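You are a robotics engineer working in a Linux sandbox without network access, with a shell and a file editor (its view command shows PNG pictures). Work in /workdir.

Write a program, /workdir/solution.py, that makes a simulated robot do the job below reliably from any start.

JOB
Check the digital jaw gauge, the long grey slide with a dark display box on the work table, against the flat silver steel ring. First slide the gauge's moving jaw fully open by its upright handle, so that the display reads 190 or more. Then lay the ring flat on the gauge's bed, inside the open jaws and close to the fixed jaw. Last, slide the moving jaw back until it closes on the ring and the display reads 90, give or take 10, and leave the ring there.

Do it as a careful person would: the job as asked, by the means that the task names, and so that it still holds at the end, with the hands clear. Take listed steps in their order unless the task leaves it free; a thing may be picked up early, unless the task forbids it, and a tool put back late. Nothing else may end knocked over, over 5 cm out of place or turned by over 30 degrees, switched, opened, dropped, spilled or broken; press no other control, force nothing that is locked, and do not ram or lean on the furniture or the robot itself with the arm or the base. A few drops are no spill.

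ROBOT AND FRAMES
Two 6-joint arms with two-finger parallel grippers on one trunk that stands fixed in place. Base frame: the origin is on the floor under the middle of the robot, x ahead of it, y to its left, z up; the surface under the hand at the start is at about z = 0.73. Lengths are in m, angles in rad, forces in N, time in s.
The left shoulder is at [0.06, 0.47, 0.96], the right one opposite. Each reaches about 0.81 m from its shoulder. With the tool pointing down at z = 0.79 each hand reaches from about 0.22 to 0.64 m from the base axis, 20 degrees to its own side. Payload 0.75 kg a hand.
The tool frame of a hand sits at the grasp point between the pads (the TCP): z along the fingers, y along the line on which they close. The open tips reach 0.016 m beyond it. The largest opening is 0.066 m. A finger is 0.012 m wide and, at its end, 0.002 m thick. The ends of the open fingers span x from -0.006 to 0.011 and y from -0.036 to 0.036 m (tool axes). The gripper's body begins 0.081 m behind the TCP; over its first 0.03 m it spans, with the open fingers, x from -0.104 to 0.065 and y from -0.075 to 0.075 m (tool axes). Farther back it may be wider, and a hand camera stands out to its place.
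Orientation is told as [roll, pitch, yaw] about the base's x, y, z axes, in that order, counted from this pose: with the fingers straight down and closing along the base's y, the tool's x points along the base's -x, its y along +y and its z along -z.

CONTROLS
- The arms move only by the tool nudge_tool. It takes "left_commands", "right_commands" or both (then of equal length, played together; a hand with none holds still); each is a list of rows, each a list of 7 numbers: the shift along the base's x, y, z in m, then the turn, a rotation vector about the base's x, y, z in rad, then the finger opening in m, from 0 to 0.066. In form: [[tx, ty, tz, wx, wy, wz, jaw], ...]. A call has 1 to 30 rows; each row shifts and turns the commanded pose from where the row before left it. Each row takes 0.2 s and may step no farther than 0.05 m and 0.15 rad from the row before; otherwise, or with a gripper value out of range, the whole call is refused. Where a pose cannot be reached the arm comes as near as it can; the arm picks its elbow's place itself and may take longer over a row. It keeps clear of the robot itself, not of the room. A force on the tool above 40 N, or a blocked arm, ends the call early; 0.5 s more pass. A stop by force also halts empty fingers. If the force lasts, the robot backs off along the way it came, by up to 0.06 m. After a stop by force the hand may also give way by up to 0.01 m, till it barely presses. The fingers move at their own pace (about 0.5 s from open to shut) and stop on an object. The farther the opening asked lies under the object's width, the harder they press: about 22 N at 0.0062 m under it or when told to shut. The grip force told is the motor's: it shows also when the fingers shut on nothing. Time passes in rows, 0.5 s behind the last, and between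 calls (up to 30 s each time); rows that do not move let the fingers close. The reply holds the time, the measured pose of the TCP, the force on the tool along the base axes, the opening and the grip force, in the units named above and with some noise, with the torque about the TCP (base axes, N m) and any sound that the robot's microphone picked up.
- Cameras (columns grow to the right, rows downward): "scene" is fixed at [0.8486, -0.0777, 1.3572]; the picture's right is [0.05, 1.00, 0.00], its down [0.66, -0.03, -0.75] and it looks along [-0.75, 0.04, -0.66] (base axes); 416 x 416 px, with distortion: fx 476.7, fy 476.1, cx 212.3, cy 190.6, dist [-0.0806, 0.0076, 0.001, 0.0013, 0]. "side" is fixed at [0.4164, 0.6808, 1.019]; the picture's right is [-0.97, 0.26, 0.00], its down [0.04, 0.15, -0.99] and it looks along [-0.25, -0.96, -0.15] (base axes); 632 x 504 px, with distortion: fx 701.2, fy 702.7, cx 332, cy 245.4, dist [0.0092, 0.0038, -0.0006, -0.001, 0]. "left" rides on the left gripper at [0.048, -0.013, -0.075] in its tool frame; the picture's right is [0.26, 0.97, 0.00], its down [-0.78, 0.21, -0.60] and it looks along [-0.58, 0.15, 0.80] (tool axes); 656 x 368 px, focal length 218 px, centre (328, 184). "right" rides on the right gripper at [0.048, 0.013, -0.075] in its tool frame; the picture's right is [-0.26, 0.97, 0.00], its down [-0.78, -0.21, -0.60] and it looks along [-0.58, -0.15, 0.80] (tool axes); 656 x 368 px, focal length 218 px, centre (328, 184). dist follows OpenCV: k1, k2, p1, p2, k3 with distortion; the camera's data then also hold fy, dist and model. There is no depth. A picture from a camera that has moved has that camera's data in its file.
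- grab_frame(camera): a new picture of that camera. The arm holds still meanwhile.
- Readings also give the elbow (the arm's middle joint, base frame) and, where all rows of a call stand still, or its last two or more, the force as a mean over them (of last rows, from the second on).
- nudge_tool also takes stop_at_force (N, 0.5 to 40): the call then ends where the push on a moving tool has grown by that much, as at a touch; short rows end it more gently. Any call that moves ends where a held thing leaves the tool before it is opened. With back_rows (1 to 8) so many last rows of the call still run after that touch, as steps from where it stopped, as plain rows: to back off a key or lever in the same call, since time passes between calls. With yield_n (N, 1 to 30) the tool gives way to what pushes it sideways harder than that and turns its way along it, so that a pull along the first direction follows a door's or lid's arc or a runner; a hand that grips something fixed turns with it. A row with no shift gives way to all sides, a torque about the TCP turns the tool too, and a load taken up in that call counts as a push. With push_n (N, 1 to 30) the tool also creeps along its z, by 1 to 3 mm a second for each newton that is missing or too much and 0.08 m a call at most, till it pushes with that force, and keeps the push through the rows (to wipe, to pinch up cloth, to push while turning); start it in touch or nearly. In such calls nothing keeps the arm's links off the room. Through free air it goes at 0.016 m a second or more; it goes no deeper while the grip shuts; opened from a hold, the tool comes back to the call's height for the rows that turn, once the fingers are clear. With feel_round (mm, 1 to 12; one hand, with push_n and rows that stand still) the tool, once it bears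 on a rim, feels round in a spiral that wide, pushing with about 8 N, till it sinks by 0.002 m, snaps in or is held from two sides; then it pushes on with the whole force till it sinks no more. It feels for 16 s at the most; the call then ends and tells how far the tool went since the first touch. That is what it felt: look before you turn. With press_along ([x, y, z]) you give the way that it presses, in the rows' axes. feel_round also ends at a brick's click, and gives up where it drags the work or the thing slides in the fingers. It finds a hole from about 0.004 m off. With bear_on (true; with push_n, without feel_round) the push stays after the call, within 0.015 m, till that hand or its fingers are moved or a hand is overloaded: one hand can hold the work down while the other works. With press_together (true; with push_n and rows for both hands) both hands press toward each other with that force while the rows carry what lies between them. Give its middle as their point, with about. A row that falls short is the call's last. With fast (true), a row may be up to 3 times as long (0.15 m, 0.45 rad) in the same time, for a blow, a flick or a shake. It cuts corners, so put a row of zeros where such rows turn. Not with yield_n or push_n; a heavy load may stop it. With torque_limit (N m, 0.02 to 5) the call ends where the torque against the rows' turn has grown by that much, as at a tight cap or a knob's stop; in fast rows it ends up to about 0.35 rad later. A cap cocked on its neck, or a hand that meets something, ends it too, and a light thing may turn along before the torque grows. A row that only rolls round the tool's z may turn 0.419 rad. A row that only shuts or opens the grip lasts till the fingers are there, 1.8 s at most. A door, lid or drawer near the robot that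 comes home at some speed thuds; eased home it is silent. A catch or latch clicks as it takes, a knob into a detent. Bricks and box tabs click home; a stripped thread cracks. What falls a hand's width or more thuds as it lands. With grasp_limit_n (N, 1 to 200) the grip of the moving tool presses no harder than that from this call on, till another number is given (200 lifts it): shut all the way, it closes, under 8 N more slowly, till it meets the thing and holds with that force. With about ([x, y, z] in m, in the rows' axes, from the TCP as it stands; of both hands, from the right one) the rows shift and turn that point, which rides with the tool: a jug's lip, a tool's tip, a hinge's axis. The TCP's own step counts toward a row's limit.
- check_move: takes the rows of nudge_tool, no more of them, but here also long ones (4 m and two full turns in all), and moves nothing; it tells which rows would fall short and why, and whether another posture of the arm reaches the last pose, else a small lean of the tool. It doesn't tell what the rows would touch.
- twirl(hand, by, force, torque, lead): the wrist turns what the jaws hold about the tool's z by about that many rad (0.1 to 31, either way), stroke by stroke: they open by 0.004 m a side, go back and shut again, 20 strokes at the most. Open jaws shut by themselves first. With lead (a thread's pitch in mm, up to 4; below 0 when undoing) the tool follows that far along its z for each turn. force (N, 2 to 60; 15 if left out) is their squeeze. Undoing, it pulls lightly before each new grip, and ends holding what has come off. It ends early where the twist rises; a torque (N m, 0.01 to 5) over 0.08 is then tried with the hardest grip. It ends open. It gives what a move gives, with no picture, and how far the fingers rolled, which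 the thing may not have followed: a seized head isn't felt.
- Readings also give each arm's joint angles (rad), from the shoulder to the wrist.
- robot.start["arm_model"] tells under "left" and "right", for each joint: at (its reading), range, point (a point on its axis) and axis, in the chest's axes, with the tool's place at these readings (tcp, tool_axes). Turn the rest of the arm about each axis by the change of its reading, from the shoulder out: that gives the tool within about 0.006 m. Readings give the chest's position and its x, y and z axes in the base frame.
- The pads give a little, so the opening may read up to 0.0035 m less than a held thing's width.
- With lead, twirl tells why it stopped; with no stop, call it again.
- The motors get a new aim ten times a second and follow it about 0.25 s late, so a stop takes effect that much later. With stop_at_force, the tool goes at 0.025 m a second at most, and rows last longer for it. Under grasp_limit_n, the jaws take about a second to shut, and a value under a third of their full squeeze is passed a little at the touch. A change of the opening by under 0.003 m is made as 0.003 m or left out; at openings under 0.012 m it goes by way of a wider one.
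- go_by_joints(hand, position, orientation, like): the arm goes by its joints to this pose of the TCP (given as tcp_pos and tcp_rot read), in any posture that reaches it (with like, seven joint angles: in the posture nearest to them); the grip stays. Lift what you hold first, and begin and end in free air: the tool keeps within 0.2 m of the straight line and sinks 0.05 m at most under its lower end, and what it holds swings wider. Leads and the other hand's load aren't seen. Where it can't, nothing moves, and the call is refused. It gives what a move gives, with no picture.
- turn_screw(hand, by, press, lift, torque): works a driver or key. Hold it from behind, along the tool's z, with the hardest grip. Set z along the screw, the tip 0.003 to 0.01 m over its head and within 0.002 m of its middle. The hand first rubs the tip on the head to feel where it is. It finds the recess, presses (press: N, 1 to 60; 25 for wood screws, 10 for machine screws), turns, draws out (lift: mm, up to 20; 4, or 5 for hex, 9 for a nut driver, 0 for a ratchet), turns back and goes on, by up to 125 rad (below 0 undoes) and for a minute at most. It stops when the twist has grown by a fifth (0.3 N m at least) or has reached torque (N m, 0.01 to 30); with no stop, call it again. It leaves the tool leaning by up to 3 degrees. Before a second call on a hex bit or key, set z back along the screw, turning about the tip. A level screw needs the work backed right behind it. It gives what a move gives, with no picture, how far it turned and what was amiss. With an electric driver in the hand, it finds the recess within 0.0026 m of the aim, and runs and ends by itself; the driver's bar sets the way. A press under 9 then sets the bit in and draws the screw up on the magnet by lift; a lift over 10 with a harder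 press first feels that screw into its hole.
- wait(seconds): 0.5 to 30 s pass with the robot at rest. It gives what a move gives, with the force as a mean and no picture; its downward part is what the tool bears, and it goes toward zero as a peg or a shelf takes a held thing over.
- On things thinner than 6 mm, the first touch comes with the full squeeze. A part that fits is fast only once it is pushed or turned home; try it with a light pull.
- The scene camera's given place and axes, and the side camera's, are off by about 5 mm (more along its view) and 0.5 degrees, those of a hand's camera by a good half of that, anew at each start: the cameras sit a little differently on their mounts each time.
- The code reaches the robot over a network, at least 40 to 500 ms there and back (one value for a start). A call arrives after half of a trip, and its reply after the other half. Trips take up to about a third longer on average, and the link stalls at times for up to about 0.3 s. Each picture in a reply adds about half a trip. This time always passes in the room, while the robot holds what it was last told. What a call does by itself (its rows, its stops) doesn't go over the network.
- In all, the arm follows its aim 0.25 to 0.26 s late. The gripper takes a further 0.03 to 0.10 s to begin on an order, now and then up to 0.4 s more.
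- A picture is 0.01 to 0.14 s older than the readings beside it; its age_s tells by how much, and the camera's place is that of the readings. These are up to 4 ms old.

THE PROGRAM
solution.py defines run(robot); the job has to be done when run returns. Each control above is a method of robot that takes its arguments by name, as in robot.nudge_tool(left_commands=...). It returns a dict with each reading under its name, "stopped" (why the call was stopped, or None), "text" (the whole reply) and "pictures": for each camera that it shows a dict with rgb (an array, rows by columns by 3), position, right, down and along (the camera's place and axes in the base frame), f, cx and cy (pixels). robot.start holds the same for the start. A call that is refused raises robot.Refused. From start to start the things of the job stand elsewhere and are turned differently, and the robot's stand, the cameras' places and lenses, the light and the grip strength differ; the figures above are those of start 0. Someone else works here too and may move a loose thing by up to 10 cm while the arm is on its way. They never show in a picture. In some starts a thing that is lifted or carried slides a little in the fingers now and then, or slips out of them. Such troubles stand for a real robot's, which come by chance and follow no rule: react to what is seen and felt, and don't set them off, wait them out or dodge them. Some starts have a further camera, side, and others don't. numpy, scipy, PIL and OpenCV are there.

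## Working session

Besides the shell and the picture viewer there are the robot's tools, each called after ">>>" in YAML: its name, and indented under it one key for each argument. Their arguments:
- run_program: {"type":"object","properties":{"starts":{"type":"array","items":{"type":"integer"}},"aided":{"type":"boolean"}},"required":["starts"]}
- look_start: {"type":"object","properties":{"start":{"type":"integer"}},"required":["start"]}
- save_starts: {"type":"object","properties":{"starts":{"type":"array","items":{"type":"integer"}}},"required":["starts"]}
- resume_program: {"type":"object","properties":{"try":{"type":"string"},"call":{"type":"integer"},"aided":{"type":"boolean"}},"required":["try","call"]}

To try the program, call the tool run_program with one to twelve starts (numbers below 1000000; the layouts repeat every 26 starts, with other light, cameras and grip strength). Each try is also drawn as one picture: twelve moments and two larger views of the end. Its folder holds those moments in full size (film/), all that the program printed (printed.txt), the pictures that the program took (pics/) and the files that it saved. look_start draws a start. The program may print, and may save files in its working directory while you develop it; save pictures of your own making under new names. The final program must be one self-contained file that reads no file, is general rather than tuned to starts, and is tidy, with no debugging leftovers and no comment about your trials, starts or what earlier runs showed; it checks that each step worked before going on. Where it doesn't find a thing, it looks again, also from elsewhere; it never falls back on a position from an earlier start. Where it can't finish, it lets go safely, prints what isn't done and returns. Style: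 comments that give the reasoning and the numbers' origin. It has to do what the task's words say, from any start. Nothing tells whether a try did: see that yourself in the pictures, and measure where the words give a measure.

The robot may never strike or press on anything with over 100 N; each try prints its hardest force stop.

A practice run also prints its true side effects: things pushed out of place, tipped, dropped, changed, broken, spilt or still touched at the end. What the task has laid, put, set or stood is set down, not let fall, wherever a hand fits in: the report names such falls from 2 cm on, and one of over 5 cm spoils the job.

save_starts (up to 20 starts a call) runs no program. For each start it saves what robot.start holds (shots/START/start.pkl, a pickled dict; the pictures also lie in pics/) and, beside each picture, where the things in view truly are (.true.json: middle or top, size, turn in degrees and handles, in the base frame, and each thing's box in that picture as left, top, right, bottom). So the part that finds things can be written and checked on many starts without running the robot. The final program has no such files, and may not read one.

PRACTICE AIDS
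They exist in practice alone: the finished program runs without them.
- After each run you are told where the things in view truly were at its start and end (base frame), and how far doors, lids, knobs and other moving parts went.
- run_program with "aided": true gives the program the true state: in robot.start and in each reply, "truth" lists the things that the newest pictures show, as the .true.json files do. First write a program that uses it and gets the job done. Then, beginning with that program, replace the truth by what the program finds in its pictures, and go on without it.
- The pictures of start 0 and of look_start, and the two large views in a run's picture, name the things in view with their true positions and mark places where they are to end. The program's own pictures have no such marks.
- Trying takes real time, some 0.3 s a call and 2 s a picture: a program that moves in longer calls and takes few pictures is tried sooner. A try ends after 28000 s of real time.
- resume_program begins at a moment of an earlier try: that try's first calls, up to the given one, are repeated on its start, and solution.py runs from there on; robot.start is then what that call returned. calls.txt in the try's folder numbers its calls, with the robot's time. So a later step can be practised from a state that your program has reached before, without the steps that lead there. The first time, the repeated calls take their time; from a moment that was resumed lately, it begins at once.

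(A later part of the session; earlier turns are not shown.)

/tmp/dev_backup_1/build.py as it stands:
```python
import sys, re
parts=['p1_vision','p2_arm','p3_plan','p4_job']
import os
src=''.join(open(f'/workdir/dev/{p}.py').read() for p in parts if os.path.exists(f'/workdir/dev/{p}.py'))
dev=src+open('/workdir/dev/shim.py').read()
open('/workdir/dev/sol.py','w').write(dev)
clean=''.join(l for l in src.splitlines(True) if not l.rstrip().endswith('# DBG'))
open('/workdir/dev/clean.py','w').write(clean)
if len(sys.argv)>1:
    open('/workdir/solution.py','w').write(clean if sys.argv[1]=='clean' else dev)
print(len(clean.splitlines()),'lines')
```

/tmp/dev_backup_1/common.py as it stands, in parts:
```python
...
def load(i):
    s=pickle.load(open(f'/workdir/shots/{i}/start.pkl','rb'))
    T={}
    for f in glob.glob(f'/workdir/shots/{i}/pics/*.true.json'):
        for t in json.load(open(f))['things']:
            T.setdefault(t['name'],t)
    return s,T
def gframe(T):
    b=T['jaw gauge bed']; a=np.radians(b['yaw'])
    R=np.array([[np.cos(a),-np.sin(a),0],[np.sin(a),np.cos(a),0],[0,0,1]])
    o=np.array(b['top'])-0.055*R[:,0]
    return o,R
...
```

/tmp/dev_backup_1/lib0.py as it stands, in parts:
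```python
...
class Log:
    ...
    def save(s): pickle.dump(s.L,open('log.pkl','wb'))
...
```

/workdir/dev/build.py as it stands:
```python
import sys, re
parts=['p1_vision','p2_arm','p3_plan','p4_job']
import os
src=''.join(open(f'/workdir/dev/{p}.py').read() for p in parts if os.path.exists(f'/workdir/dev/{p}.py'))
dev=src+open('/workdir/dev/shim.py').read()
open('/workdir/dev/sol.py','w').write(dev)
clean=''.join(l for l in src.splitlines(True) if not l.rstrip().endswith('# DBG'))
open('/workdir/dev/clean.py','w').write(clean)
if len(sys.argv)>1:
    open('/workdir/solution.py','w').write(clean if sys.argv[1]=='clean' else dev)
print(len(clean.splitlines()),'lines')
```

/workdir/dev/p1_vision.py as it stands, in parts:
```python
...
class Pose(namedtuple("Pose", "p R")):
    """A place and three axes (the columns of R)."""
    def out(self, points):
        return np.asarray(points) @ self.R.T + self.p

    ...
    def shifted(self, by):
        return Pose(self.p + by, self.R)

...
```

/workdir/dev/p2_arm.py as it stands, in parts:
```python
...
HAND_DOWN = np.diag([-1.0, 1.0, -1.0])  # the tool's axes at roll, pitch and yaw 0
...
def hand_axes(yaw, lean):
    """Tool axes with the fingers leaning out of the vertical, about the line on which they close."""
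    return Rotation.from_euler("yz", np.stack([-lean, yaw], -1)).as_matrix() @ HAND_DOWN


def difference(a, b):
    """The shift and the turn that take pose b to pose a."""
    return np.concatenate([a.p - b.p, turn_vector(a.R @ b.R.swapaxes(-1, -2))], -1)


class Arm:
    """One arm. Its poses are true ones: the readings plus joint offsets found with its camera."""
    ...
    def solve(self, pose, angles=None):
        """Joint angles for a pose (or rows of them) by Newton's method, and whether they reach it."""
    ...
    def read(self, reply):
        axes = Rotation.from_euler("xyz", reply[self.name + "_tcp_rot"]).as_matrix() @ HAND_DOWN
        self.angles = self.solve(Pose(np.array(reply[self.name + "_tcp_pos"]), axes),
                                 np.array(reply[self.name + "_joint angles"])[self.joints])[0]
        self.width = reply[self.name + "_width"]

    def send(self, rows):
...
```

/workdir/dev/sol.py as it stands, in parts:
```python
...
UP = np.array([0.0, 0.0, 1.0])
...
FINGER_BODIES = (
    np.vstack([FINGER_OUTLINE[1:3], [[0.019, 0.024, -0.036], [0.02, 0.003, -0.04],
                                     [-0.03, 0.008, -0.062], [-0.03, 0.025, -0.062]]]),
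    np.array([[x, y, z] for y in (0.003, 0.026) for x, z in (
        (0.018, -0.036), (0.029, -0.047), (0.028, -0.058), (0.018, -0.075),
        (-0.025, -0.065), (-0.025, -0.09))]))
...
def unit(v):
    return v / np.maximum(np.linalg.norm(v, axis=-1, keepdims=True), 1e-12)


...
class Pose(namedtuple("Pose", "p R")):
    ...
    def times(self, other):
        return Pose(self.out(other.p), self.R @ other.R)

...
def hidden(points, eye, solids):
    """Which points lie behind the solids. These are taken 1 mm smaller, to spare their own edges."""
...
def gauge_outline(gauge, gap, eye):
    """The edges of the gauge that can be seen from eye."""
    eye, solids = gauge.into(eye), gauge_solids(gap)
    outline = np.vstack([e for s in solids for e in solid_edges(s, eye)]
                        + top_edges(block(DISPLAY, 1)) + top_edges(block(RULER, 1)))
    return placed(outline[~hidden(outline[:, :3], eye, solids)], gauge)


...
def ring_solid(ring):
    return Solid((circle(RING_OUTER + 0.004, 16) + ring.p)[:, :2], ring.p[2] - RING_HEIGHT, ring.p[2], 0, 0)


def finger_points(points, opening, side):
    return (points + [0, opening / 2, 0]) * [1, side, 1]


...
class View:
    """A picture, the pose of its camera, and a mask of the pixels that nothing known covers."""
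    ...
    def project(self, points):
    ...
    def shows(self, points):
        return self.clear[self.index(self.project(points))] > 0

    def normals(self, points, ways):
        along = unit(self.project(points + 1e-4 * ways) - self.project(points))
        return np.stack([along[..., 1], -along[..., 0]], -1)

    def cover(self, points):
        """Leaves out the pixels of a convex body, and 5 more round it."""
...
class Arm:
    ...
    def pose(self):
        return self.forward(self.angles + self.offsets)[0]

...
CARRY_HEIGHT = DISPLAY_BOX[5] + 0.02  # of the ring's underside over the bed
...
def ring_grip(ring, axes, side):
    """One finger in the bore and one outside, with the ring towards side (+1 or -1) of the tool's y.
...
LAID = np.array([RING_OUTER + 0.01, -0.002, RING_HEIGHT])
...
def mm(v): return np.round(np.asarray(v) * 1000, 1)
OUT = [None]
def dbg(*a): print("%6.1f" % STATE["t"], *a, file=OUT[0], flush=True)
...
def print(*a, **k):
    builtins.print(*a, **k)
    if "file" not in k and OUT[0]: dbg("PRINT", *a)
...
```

View /workdir/dev/a.png

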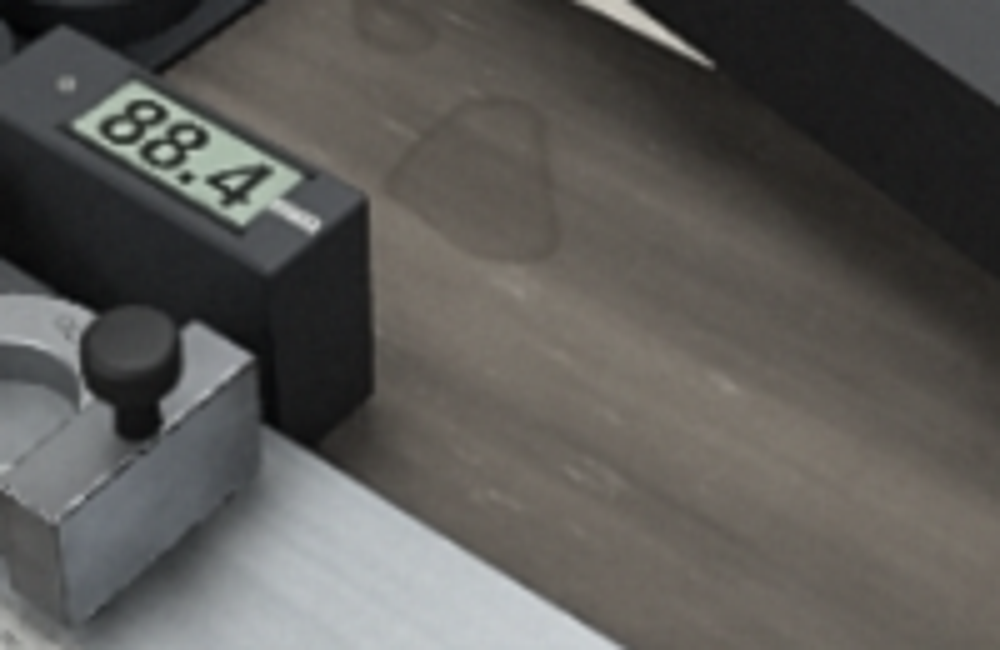

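```bash
cd /workdir && tail -24 runs/018_start34/dbg.txt | grep -v follow | sed -e 's/  */ /g' | cut -c1-200; grep -h "survey ring" runs/01[578]_*/dbg.txt | awk '{print $5}' | sort -n | head -12 | tr '\n' ' '; python3 -c "
from PIL import Image
import glob
fs=sorted(glob.glob('runs/018_start34/pics/*.png'))[-3:]; print(fs)
s=Image.new('RGB',(1312,736+30))
s.paste(Image.open(fs[0]).crop((40,200,240,330)).resize((600,390),Image.BICUBIC),(0,0))
s.paste(Image.open(fs[1]),(0,398)); s.paste(Image.open(fs[2]),(656,398)); s.save('dev/a.png')"
```

```text
 168.1 #101 left [0.4025, 0.0287, 0.9253] F [0.9, 0.3, -8.1] w 0.0522 0.2
 172.2 #102 left [0.2868, 0.476, 1.0423] F [3.0, -2.2, -8.4] w 0.0661 0.1
 172.2 #103 grab_frame {'camera': 'scene'}
 172.2 register q 0.61 n 667 move [0.3 0.8 3.9] [-9.5 -5.6 -2.8] doubt [0.6 1. 1.1 6.2 5.9 3.2 3. ] gap None TRUE ring [44.4 -1.6 18. ] tilt 0 gap 88.4
 172.2 survey ring q 0.25 [-182.4 72.9 24.6] [ 0.4253 -0.2769 0.7766] tilt [83.8 -5.9] gap 88.0 TRUE ring [44.4 -1.6 18. ] tilt 0 gap 88.4
 177.1 #104 left [0.2968, 0.1315, 0.9802] F [-10.2, 13.6, -4.0] w 0.0661 0.1
 177.1 #105 grab_frame {'camera': 'left'}
 180.9 #106 left [0.2879, 0.4743, 1.0355] F [12.2, -1.2, 5.9] w 0.0661 0.1
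 180.9 register q 0.75 n 233 move [-4. -8.9 8.5] [-14.5 4.6 -22.8] doubt [ 0.7 0.8 3.2 17.4 24.4 5.9 3. ] gap None TRUE ring [44.4 -1.6 18. ] tilt 0 gap 88.4
 180.9 survey ring q 0.18 [ 462.8 -386.1 -4.4] [0.7265 0.4554 0.7476] tilt [ 3.3 -15.6] gap 88.0 TRUE ring [44.4 -1.6 18. ] tilt 0 gap 88.4
 185.6 #107 right [0.3042, -0.1047, 0.9962] F [-12.0, -15.5, -6.1] w 0.0661 0.0
 185.6 #108 grab_frame {'camera': 'right'}
 189.3 #109 right [0.3114, -0.4685, 1.0648] F [11.3, 1.2, 5.7] w 0.0661 0.1
 189.3 register q 0.68 n 283 move [-2.6 -4.8 -5.7] [ 1.1 -9.1 -21.3] doubt [0.8 0.5 1.6 7.5 5.8 4. 3. ] gap None TRUE ring [44.4 -1.6 18. ] tilt 0 gap 88.4
 189.3 survey ring q 0.79 [45.2 -1. 17.9] [ 0.4458 -0.0384 0.7699] tilt [-1.5 -2.7] gap 78.0 TRUE ring [44.4 -1.6 18. ] tilt 0 gap 88.4
 189.3 register q 0.74 n 235 move [-0. -0.1 -0.3] [-0.2 0.8 -0.4] doubt [0.5 0.4 1.1 3.9 3.9 2.8 3. ] gap 78.0 TRUE ring [44.4 -1.6 18. ] tilt 0 gap 88.4
 189.3 PRINT Done: the jaw is closed on the ring, at a gap of 78 mm.
0.18 0.25 0.69 0.78 0.79 0.79 0.79 0.81 0.81 0.81 0.81 0.82 ['runs/018_start34/pics/124_scene.png', 'runs/018_start34/pics/126_left.png', 'runs/018_start34/pics/130_right.png']
```

View /workdir/dev/a.png

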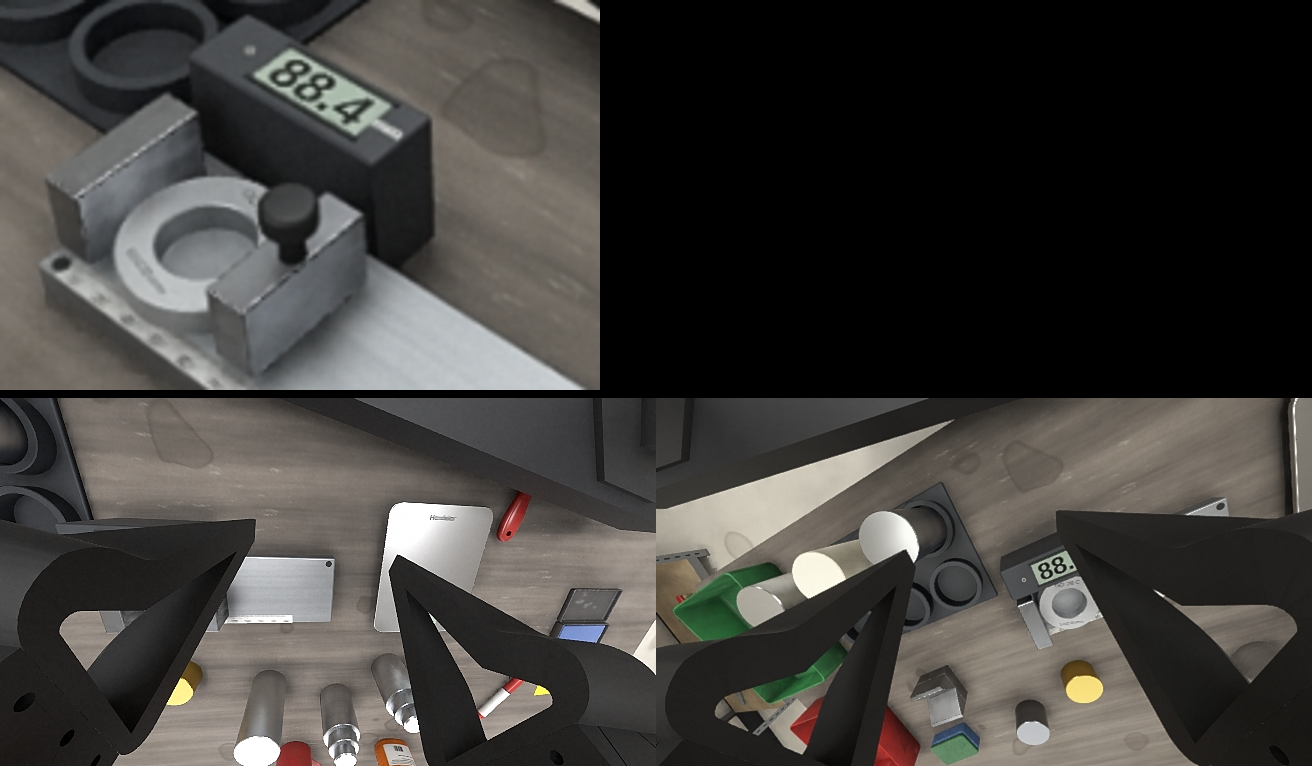

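```bash
cd /workdir && cat dev/exp.py && cat > /tmp/body.py <<'EOF'
def run(robot):
    arms=[]; arms+=[Arm(robot,n,arms) for n in('left','right')]
    OUT[0]=open('dbg.txt','w')
    a=arms[1]
    def show(tag): print(tag,'lag',mm(a.solve(a.aim,a.angles)[0]-a.angles),'cart',mm(difference(a.aim,a.pose)))
    def gbj(P):
        like=np.zeros(7); like[a.joints]=a.solve(P,a.angles)[0]
        rep=robot.go_by_joints(hand='right',position=[*map(float,P.p)],orientation=[*map(float,Rotation.from_matrix(P.R@HAND_DOWN.T).as_euler('xyz'))],like=[*map(float,like)])
        a.read(rep); a.aim=P
        print(rep['time_s'],[l for l in rep['text'].split('\n') if not l.startswith(('left','right','chest','time_s'))], list(rep.get('pictures',{})))
    def cyc(tag):
        for d in (0.03,-0.03):
            a.send([np.r_[0,0,d/2,0,0,0]]*2+[np.zeros(6)]); show(tag+' %+.2f'%d)
    show('start'); cyc('start')
    P=Pose(a.points[1]+[0.24,0,0.09],HAND_DOWN)
    gbj(P); show('gbj'); a.send([np.zeros(6)]*2); show('still'); cyc('after')
    gbj(P); show('gbj again'); cyc('after')
    gbj(P.shifted([0,0,0.03])); show('gbj up'); gbj(P); show('gbj down'); cyc('after')
    P=Pose(np.array([0.35,-0.25,1.0]),hand_axes(0.5,0.2)); gbj(P); show('gbj far'); cyc('after')
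EOF
python3 dev/exp.py /tmp/body.py
```

```text
# usage: python3 dev/exp.py body.py  -> solution.py = library + body
import sys
src=''.join(open(f'/workdir/dev/{p}.py').read() for p in ['p1_vision','p2_arm','p3_plan','p4_job'])
open('/workdir/solution.py','w').write(src+'\n'+open(sys.argv[1]).read()+open('/workdir/dev/shim.py').read().replace('SAVE_LOG = True','SAVE_LOG = False'))
```

>>> run_program:
  starts: [0]
  aided: true

```text
start 0: the program ran to its end; ended at 19 s after 16 calls; force stops 0; side effects: none; picture: runs/019_start0/film.png
truly, at the start (base frame, m): sliding gauge jaw middle [0.449, -0.098, 0.782], slid to 0.19 (shut 0.0, open 0.2); ring gauge middle [0.234, 0.041, 0.739], turned -1.0 degrees; jaw gauge bed top [0.441, -0.067, 0.752], turned 103.0 degrees; aluminium blank middle [0.294, -0.268, 0.801], turned 90.0 degrees; nylon blank middle [0.317, -0.363, 0.801], turned 90.0 degrees; blank tray middle [0.364, -0.352, 0.745], turned 103.0 degrees; aluminium blank middle [0.339, -0.459, 0.801], turned 90.0 degrees; steel v-block middle [0.607, -0.336, 0.758], turned 107.0 degrees; digital kitchen scale middle [0.325, 0.296, 0.739], turned 103.0 degrees; brass slug middle [0.616, -0.067, 0.75], turned 90.0 degrees; stepped pin middle [0.529, 0.303, 0.792], turned 90.0 degrees; aluminium blank middle [0.611, 0.086, 0.793], turned 90.0 degrees; digital kitchen scale tare button middle [0.396, 0.369, 0.749], slid to -0.0 (shut 0.0, open 0.002); steel slug middle [0.702, -0.17, 0.755], turned 90.0 degrees; stepped pin middle [0.62, 0.222, 0.792], turned 90.0 degrees; chip brush middle [0.128, 0.394, 0.738], turned -177.0 degrees
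truly, at the end (base frame, m): sliding gauge jaw middle [0.449, -0.098, 0.782], slid to 0.19 (shut 0.0, open 0.2); ring gauge middle [0.234, 0.041, 0.739], turned -1.0 degrees; jaw gauge bed top [0.441, -0.067, 0.752], turned 103.0 degrees; aluminium blank middle [0.294, -0.268, 0.801], turned 90.0 degrees; nylon blank middle [0.317, -0.363, 0.801], turned 90.0 degrees; blank tray middle [0.364, -0.352, 0.745], turned 103.0 degrees; aluminium blank middle [0.339, -0.459, 0.801], turned 90.0 degrees; digital kitchen scale middle [0.325, 0.296, 0.739], turned 103.0 degrees; stepped pin middle [0.529, 0.303, 0.792], turned 90.0 degrees; aluminium blank middle [0.611, 0.086, 0.793], turned 90.0 degrees; digital kitchen scale tare button middle [0.396, 0.369, 0.749], slid to -0.0 (shut 0.0, open 0.002); steel v-block middle [0.607, -0.336, 0.758], turned 107.0 degrees; stepped pin middle [0.62, 0.222, 0.792], turned 90.0 degrees; brass slug middle [0.616, -0.067, 0.75], turned 90.0 degrees; steel slug middle [0.702, -0.17, 0.755], turned 90.0 degrees; chip brush middle [0.128, 0.394, 0.738], turned -177.0 degrees
truly, parts that move: sliding gauge jaw slides from 0 (shut) to 200 (open) mm: 190 at the start, 190 to 190 on the way, 190 at the end; digital kitchen scale tare button slides from 0 (shut) to 2 (open) mm: -0 at the start, -0 to -0 on the way, -0 at the end
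start lag [  0.  -10.    1.5  -0.   -3.5   0. ] cart [ 0.1  0.1  3.9  7.  -9.8  0. ]
start +0.03 lag [  0.3 -25.1  -2.3  -0.6   2.4   0.5] cart [ -0.9  -0.6  11.6  14.  -20.8  -0.1]
start -0.03 lag [ 0.3 -9.9 11.6  0.4 -7.8 -0.8] cart [-1.4 -0.7  0.9  3.9 -4.8  1. ]
4.1 [] []
gbj lag [ -7.6 -24.8   0.7   1.9   5.1  -5.7] cart [ -3.3  -1.5   5.8   2.  -19.   -2. ]
still lag [ -6.  -24.5  -1.6   1.9   5.1  -6. ] cart [ -2.8  -1.1   6.4   2.  -21.   -0. ]
after +0.03 lag [ -6.4 -20.7 -12.5   1.9   3.2  -4.3] cart [ -0.7  -1.2   8.7   2.  -30.   -2. ]
after -0.03 lag [-10.9 -20.2   1.5   1.8  -5.3  -9. ] cart [ -1.   -2.3   4.4   2.  -24.   -2. ]
8.4 [] []
gbj again lag [ -6.4 -20.6  -1.2   1.9  -4.2  -4.5] cart [ -0.7  -1.2   5.3   2.  -26.   -2. ]
after +0.03 lag [ -1.9 -19.  -15.6   1.9   4.6  -1.8] cart [ -0.2  -0.1   9.2   2.  -30.   -0. ]
after -0.03 lag [ -1.9 -19.8   0.3   2.   -1.4  -2. ] cart [ -1.5  -0.1   4.7   2.  -21.   -0. ]
11.7 [] []
gbj up lag [ -0.3 -18.6 -16.9   2.    7.5  -0.2] cart [ -0.5   0.3   9.5   2.  -28.   -0. ]
12.6 [] []
gbj down lag [ -0.7 -18.8   1.    2.   -5.2  -0.8] cart [ -0.8   0.2   4.2   2.  -23.   -0. ]
after +0.03 lag [ -3.6 -17.3 -17.6   2.    8.9  -1.5] cart [ -0.5  -0.5   9.4   2.  -26.   -2. ]
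after -0.03 lag [ -6.  -17.9   4.    1.9  -5.1  -4.1] cart [ -1.4  -1.1   3.1   2.  -19.   -2. ]
16.6 [] []
gbj far lag [  1.2   1.6 -12.8   2.6  -7.5  -4.1] cart [  3.3   3.8   3.9  12.9 -13.5   4.9]
after +0.03 lag [  2.1 -18.5  -7.9   0.3  -1.    0.1] cart [  0.2   1.2   9.4  17.2 -21.3   1.9]
after -0.03 lag [  6.   -0.6   4.8  -1.6 -12.1   5.7] cart [-0.3  2.2 -0.9  4.7 -6.6  1.2]
```

```bash
cd /workdir && cat > dev/t21.py <<'EOF'
import sys,re,glob,numpy as np
np.set_printoptions(suppress=True,linewidth=200)
num=lambda s:np.array([float(x) for x in s.replace(',',' ').split()])
for d in sorted(sum([glob.glob(f'/workdir/runs/{a}_*') for a in sys.argv[1:]],[])):
    L=open(d+'/dbg.txt').read().split('\n'); calls=[]; st=None; out=''
    for l in L:
        m=re.search(r'#\d+ (left|right) \[([^\]]*)\] F \[([^\]]*)\] w ([\d.]+) ([\d.]+)',l)
        if m: calls.append((num(m[2]),num(m[3]),float(m[4]),float(m[5])))
        m=re.search(r'stage 0.006 miss \[([^\]]*)\]',l)
        if m: st=num(m[1])
        m=re.search(r' held \[([^\]]*)\] \[([^\]]*)\]',l)
        if m and st is not None:
            a,b,c=calls[-3:]; h=num(m[1]); n=num(m[2])/1000
            clear=min((np.array([[8.4,0,16.3],[-1.5,0,16.0]])-h*[1,0,1])@n+18)
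            out+=' | miss %+.1f down %.1f Fz %2.0f shift %.1f clear %.1f grip %.0f'%(st[2],1000*(a[0]-b[0])[2],b[1][2],1000*np.linalg.norm(c[0]-b[0]),clear,c[3]); st=None
    print(d[-2:],out)
EOF
python3 dev/t21.py 018
```

```text
34  | miss +1.5 down 7.1 Fz  8 shift 2.8 clear -0.4 grip 31
35  | miss -0.4 down 4.5 Fz  5 shift 0.5 clear 1.3 grip 33 | miss +0.1 down 4.9 Fz  9 shift 1.9 clear 1.1 grip 33
36  | miss -1.0 down 2.4 Fz -8 shift 0.5 clear 2.3 grip 25 | miss -1.5 down 3.4 Fz 10 shift 1.5 clear 1.2 grip 25 | miss +1.0 down 5.6 Fz 14 shift 7.9 clear 1.3 grip 25
37  | miss -0.3 down 4.6 Fz  5 shift 0.6 clear 1.3 grip 32
38  | miss +2.7 down 7.2 Fz 12 shift 6.6 clear 0.7 grip 33 | miss +0.6 down 5.2 Fz  8 shift 0.5 clear 0.1 grip 33
39  | miss -1.6 down 3.8 Fz  6 shift 0.4 clear 0.2 grip 32 | miss -0.9 down 4.5 Fz  9 shift 0.6 clear 1.0 grip 33
40  | miss -1.5 down 3.4 Fz 12 shift 2.0 clear 0.8 grip 26
41  | miss -2.3 down 4.0 Fz  7 shift 0.6 clear 0.1 grip 33
42  | miss +0.4 down 5.6 Fz  9 shift 3.9 clear 0.6 grip 33
43  | miss -1.2 down 3.3 Fz  8 shift 1.0 clear 1.5 grip 33
44  | miss +0.2 down 4.4 Fz 10 shift 1.1 clear 2.4 grip 33
45  | miss -1.8 down 2.9 Fz  5 shift 0.4 clear 1.0 grip 21 | miss -0.4 down 3.5 Fz  9 shift 1.2 clear 1.2 grip 21
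```

```bash
cd /workdir && cat > dev/t22.py <<'EOF'
import sys,re,glob,numpy as np
num=lambda s:np.array([float(x) for x in s.replace(',',' ').split()])
for d in sorted(sum([glob.glob(f'/workdir/runs/{a}_*') for a in sys.argv[1:]],[])):
    L=open(d+'/dbg.txt').read().split('\n'); out=''; h=None; t0=None
    for l in L:
        m=re.search(r' held \[([^\]]*)\] \[([^\]]*)\]',l) or re.search(r'in tool \[([^\]]*)\] \[([^\]]*)\]',l)
        if m: h=num(m[1]); n=num(m[2])
        if ' stage ' in l: t0=None
        m=re.search(r' carry \[([^\]]*)\]',l)
        if m:
            t=float(l.split()[0])
            if t0 is None: t0=t; out+=' |'
            s=' %.0fs:%.1f(%.0f,%.0f)'%(t-t0,h[2],n[0]/10,n[1]/10)
            if not out.endswith(s.split(':')[0]) : out+=s
    print(d[-2:],out[:200])
EOF
python3 dev/t22.py 017 018
```

```text
28  | 0s:-0.2(-17,0) 2s:0.1(-15,1) 6s:0.5(-14,1) 10s:0.3(-14,1) 12s:0.1(-15,0) 15s:0.1(-17,-2) 16s:0.1(-17,-1)
29  | 0s:-0.7(-8,1) 2s:-0.8(-8,1) 6s:-1.2(-8,1) 10s:-0.6(-8,1) 12s:-0.9(-8,0) 15s:-0.9(-10,-1) 16s:-0.7(-10,-1)
30  | 0s:-0.5(-8,1) 2s:-0.5(-10,-0) 7s:-0.7(-9,0) 12s:-0.5(-8,1) 14s:-0.5(-8,0) 17s:-0.4(-8,1) 19s:-0.5(-10,-1)
32  | 0s:-0.1(-9,0) 5s:0.3(-9,1) 9s:0.3(-8,-0) 12s:0.2(-8,-0) 15s:0.5(-9,-1) 18s:0.5(-10,-2)
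33  | 0s:-0.6(-26,0) 2s:-0.5(-26,0) 6s:-0.3(-25,0) 9s:0.3(-24,1) 12s:0.3(-24,1) 14s:-0.1(-24,-0) 16s:0.3(-24,1)
34  | 0s:-0.4(-15,1) 2s:0.0(-14,0) 7s:0.4(-13,0) 11s:2.3(-8,0) 14s:2.4(-7,1) 16s:2.5(-9,-1) 18s:2.5(-7,1)
35  | 0s:0.4(-18,0) 2s:0.4(-18,0) 4s:0.5(-18,0) 9s:1.1(-13,0) 14s:2.2(-9,2) 17s:2.3(-9,2) 20s:2.3(-9,2) 22s:2.2(-11,0)
45  | 0s:1.3(-36,-1) 2s:1.7(-35,-0) 7s:1.8(-35,-0) 11s:1.9(-35,-0) 13s:1.9(-35,-0) 16s:1.8(-34,0) 18s:2.0(-34,0)
34  | 0s:-1.2(-19,-1) 2s:-0.7(-17,-0) 7s:1.4(-11,0) 11s:1.4(-10,-0) 14s:1.4(-10,-0) 16s:1.4(-13,-2) 19s:1.5(-13,-2)
35  | 0s:0.4(-17,0) 3s:0.1(-16,1) 5s:0.1(-16,1) 10s:-0.2(-15,-0) 16s:0.2(-15,1) 19s:0.3(-15,1) 22s:-0.3(-16,0) 24s:0.0(-18,-0)
36  | 0s:0.4(-17,0) 2s:0.6(-17,0) | 0s:0.6(-17,1) 2s:0.5(-17,2) 6s:3.3(-13,-1) 12s:5.9(-6,1) 14s:5.7(-6,1) 16s:5.5(-6,-0) 18s:6.4(-5,1)
37  | 0s:0.4(-18,0) 2s:0.8(-17,-0) 6s:0.5(-17,-1) 11s:0.9(-16,-1) 13s:0.9(-16,-1) 16s:0.5(-16,-1) 18s:1.1(-17,-1)
38  | 0s:-0.2(-27,0) 2s:-0.2(-27,-0) 6s:-0.4(-27,-1) 10s:0.8(-25,0) 12s:1.0(-25,0) 15s:0.4(-25,-0) 18s:0.4(-25,-1) 20s:0.6(-26,-1)
39  | 0s:-0.3(-8,-1) 2s:-0.2(-8,-0) 6s:-0.7(-8,-1) 10s:-0.1(-7,-1) 13s:-0.3(-7,-1) 16s:-0.3(-10,-2) 18s:-0.2(-10,-2)
40  | 0s:-0.5(-9,-1) 2s:-0.5(-9,-1) 7s:-0.8(-10,0) 13s:-0.2(-9,0) 16s:-0.6(-8,1) 19s:-0.5(-8,3) 21s:1.8(-6,-1)
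41  | 0s:-1.6(1,1) 2s:-1.6(0,1) 7s:-1.6(1,1) 12s:-1.4(1,1) 14s:-1.6(1,0) 17s:-1.5(-1,-1) 20s:-1.4(-1,-1)
42  | 0s:-0.2(-17,0) 2s:-0.2(-17,0) 7s:-0.6(-17,-1) 12s:-0.1(-17,0) 15s:-0.1(-17,-0) 18s:-0.3(-20,-2) 21s:0.0(-18,-1)
43  | 0s:1.2(-25,-0) 2s:1.3(-26,0) 7s:0.8(-26,1) 12s:0.8(-25,2) 15s:0.7(-27,2) 18s:0.9(-27,2) 20s:1.0(-26,2)
44  | 0s:1.2(17,1) 2s:1.0(16,1) 7s:0.7(19,4) 11s:1.0(22,6) 14s:0.7(22,7) 17s:0.3(22,7) 19s:0.6(22,6) 21s:0.7(22,6) 23s:0.7(23,6) 25s:0.7(23,6)
45  | 0s:1.4(-42,1) 2s:1.5(-41,1) 7s:1.0(-42,-1) 11s:1.1(-42,-2) 14s:1.0(-43,-2) 17s:-0.1(-17,2) 17s:-0.1(-17,3) 17s:-0.1(-17,3) 17s:-0.2(-16,3) 17s:-0.2(-16,3) 17s:-0.2(-16,3) 17s:-0.2(-16,3) 17s:-0.2(-
```

```bash
cd /workdir && cat > dev/t23.py <<'EOF'
import sys; sys.path.insert(0,'/workdir/dev')
from common import load,gframe
from sol import *
import sol
sol.dbg=lambda *a:None
class R: pass
def info(arm,pic,P,ring,g):
    v=View(pic,P.times(arm.mount))
    for body in FINGER_BODIES:
        for side in (1,-1): v.cover(P.out(finger_points(body,0.02,side)))
    o=gauge_outline(g,0.2,v.pose.p); o=o[~hidden(o[:,:3],v.pose.p,[ring_solid(ring)])]; o=o[v.shows(o[:,:3])]
    if len(o)==0: return '   none   '
    n=v.normals(o[:,:3],o[:,3:6]); px=v.project(o[:,:3]); J=[]
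    for k in range(6):
        d=g.R[:,k]*1e-5 if k<3 else np.cross(np.eye(3)[k-3]*1e-5,o[:,:3]-ring.p)
        J.append(((v.project(o[:,:3]+d)-px)*n).sum(1)/1e-5)
    J=np.array(J).T; C=np.linalg.inv(0.6*J.T@J/4+np.diag(1/np.r_[3*[0.009],3*[0.05]]**2))
    return '%3d:%.1f,%.1f'%(len(o),*(1000*np.sqrt(np.diag(C))[:2]))
for lay,name,side,lean,yaw in ((19,'left',-1,-20,-10),(19,'left',-1,-25,-10),(19,'left',-1,-20,-40),(20,'right',-1,-20,20),(6,'left',-1,-10,0),(7,'right',-1,-15,20),(2,'right',-1,-5,20),(14,'right',1,-5,100),(5,'left',1,-20,-130)):
    s,T=load(lay); o,A=gframe(T); g=Pose(o,A); rb=R(); rb.start=s; arm=Arm(rb,name,[])
    ax=hand_axes(np.radians(yaw),np.radians(lean)); goal=g.out(LAID)+CARRY_HEIGHT*UP
    inw=unit((arm.points[0]-goal)*[1,1,0]); back=unit(ax[:,0]*[1,1,0]); out=''
    for d in (0.012*inw,0.07*inw,0.1*inw,0.05*back,0.08*back,0.11*back):
        ring=Pose(goal+d,np.eye(3)); out+=' | '+info(arm,s['pictures'][name],ring_grip(ring,ax,side),ring,g)
    print(lay,name[0],lean,yaw,out)
EOF
python3 dev/build.py; python3 dev/t23.py
```

```text
1185 lines
19 l -20 -10  | 262:0.5,0.3 | 208:0.6,0.4 | 196:0.9,0.4 | 227:0.7,0.4 | 223:1.0,0.5 | 148:2.2,0.7
19 l -25 -10  | 255:0.5,0.4 | 215:0.6,0.4 | 184:1.1,0.5 | 230:0.8,0.4 | 218:1.1,0.5 | 133:2.7,0.7
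19 l -20 -40  | 164:0.9,0.8 | 216:0.5,0.3 | 198:0.5,0.4 | 205:0.6,0.4 | 246:0.5,0.4 | 216:0.5,0.8
20 r -20 20  | 243:0.3,0.3 | 223:0.4,0.4 | 183:0.7,0.6 | 235:0.4,0.4 | 148:0.8,0.8 |  81:1.8,3.3
6 l -10 0  | 246:0.5,0.4 | 201:0.7,0.4 | 153:0.9,0.4 | 212:0.6,0.6 | 197:1.3,0.5 | 128:3.9,0.6
7 r -15 20  | 217:0.4,0.3 | 189:0.4,0.4 | 138:1.0,0.8 | 197:0.4,0.4 | 106:0.9,0.9 |  66:2.7,3.8
2 r -5 20  | 266:0.4,0.3 | 231:0.3,0.4 | 186:0.6,0.6 | 231:0.3,0.3 | 149:0.6,1.2 |  87:1.1,1.9
14 r -5 100  | 191:0.5,0.9 | 227:0.4,0.6 | 291:0.4,0.5 | 144:0.8,2.0 | 150:0.8,2.6 | 165:1.1,2.7
5 l -20 -130  | 244:0.5,0.5 | 265:0.5,0.4 | 336:0.4,0.3 | 206:0.8,1.2 |  62:2.3,5.1 |  45:5.2,2.4
```

```bash
cd /workdir && grep -E "option" runs/018_start45/dbg.txt | tail -9 | sed -e 's/  */ /g' | cut -c1-120; sed -i 's/for lay,name,side,lean,yaw in ((19.*/for lay,name,side,lean,yaw in [(19,"left",-1,l,y) for l in (-25,-15) for y in (-30,-50,-70,-90,-120)]+[(20,"right",-1,-20,y) for y in (-20,40,70,100,130)]+[(20,"right",1,-20,y) for y in (-20,20,60,100)]:/' dev/t23.py && python3 dev/t23.py
```

```text
 156.6 option 17.7 own 0.9 left 1 False [125.3 215.1 -4. ] lean 0 yaw 90 -> 90
 156.6 option 18.2 own 1.2 right 1 False [ 93.6 201.8 -4. ] lean -5 yaw 90 -> 90
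 156.6 option 19.2 own 3.1 right 1 False [ 61.8 188.4 -4. ] lean -5 yaw 80 -> 80
 156.6 option 19.6 own 5.9 right -1 False [ 30. 175. -4.] lean 5 yaw -0 -> -0
 156.6 option 10.9 own 10.9 left -1 True [55. -2. 18.] lean -25 yaw -100 -> -50
 156.6 option 14.4 own 0.8 left -1 False [177.8 205.1 -4. ] lean 0 yaw -90 -> -90
 156.6 option 15.2 own 0.8 left -1 False [198.6 181.8 -4. ] lean 0 yaw -90 -> -90
 156.6 option 16.3 own 0.9 left 1 False [219.3 158.4 -4. ] lean 0 yaw 90 -> 90
 156.6 option 16.3 own 2.4 left -1 False [240. 135. -4.] lean 0 yaw -80 -> -80
19 l -25 -30  | 208:0.6,0.5 | 233:0.5,0.4 | 167:0.6,0.4 | 263:0.5,0.4 | 251:0.6,0.4 | 205:0.8,0.6
19 l -25 -50  | 153:1.1,1.1 | 247:0.6,0.6 | 213:0.6,0.6 | 223:0.5,0.6 | 238:0.5,0.5 | 192:0.5,0.6
19 l -25 -70  | 138:0.6,1.3 | 223:1.4,0.8 | 231:0.7,0.5 | 180:0.5,0.8 | 180:0.7,0.7 | 165:1.1,0.6
19 l -25 -90  | 110:0.8,1.5 | 140:2.7,1.8 | 192:1.4,0.8 | 115:0.6,1.2 | 130:1.0,1.1 | 128:1.7,1.3
19 l -25 -120  |  36:2.2,2.2 | 173:1.3,1.1 | 191:1.4,1.0 | 114:2.1,1.0 | 188:1.5,0.6 | 231:0.6,0.5
19 l -15 -30  | 168:0.7,0.7 | 223:0.5,0.3 | 185:0.4,0.4 | 224:0.5,0.3 | 288:0.5,0.4 | 223:0.6,0.6
19 l -15 -50  | 130:1.1,1.5 | 195:0.6,0.6 | 212:0.4,0.5 | 178:0.7,0.8 | 197:0.5,0.6 | 199:0.5,0.6
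19 l -15 -70  | 102:0.9,1.6 | 198:2.0,1.0 | 230:0.7,0.5 | 132:0.6,1.3 | 159:0.8,0.9 | 150:1.6,0.5
19 l -15 -90  |  91:1.1,2.1 | 121:3.6,2.6 | 204:1.3,1.0 | 109:0.8,1.5 | 121:1.1,1.3 | 121:1.8,1.6
19 l -15 -120  |  44:1.3,2.2 | 185:1.5,1.3 | 188:1.5,1.1 |  74:2.7,1.5 | 150:1.8,0.9 | 213:0.9,0.5
20 r -20 -20  | 217:0.4,0.7 | 246:0.4,0.6 | 196:0.4,0.4 | 227:0.5,0.5 | 251:0.5,0.6 | 266:0.5,0.6
20 r -20 40  | 182:0.4,0.4 |  76:2.1,1.2 |  67:9.0,3.4 | 100:1.5,0.6 |  92:1.8,1.9 |  74:9.0,3.7
20 r -20 70  | 251:0.5,0.3 | 117:0.8,0.6 | 102:1.9,1.6 | 139:0.9,0.9 | 115:1.1,0.8 | 117:1.9,1.0
20 r -20 100  | 276:0.5,0.4 | 200:0.5,0.6 | 131:0.9,0.9 | 156:0.4,0.7 | 118:0.8,1.7 |  84:1.7,1.3
20 r -20 130  | 202:0.6,0.5 |  41:1.8,1.8 | 128:1.3,4.4 | 180:0.7,1.2 |  76:2.3,2.2 |  64:2.4,3.3
20 r -20 -20  | 158:0.6,0.6 |  65:3.5,0.9 |  75:1.7,1.5 | 173:0.6,0.5 | 193:1.1,0.5 | 228:0.7,0.3
20 r -20 20  | 145:0.6,0.5 | 127:0.4,0.6 | 102:0.6,0.8 | 161:0.5,0.5 | 162:0.9,0.7 | 174:1.4,0.9
20 r -20 60  | 111:0.4,0.7 |  67:1.4,1.2 |  72:3.9,5.4 |  39:2.1,2.2 |  66:1.6,2.0 |  74:1.5,2.3
20 r -20 100  | 222:0.4,0.7 | 164:1.3,1.6 | 124:0.9,1.0 | 174:0.7,1.7 | 166:0.8,2.5 | 159:1.5,4.1
```

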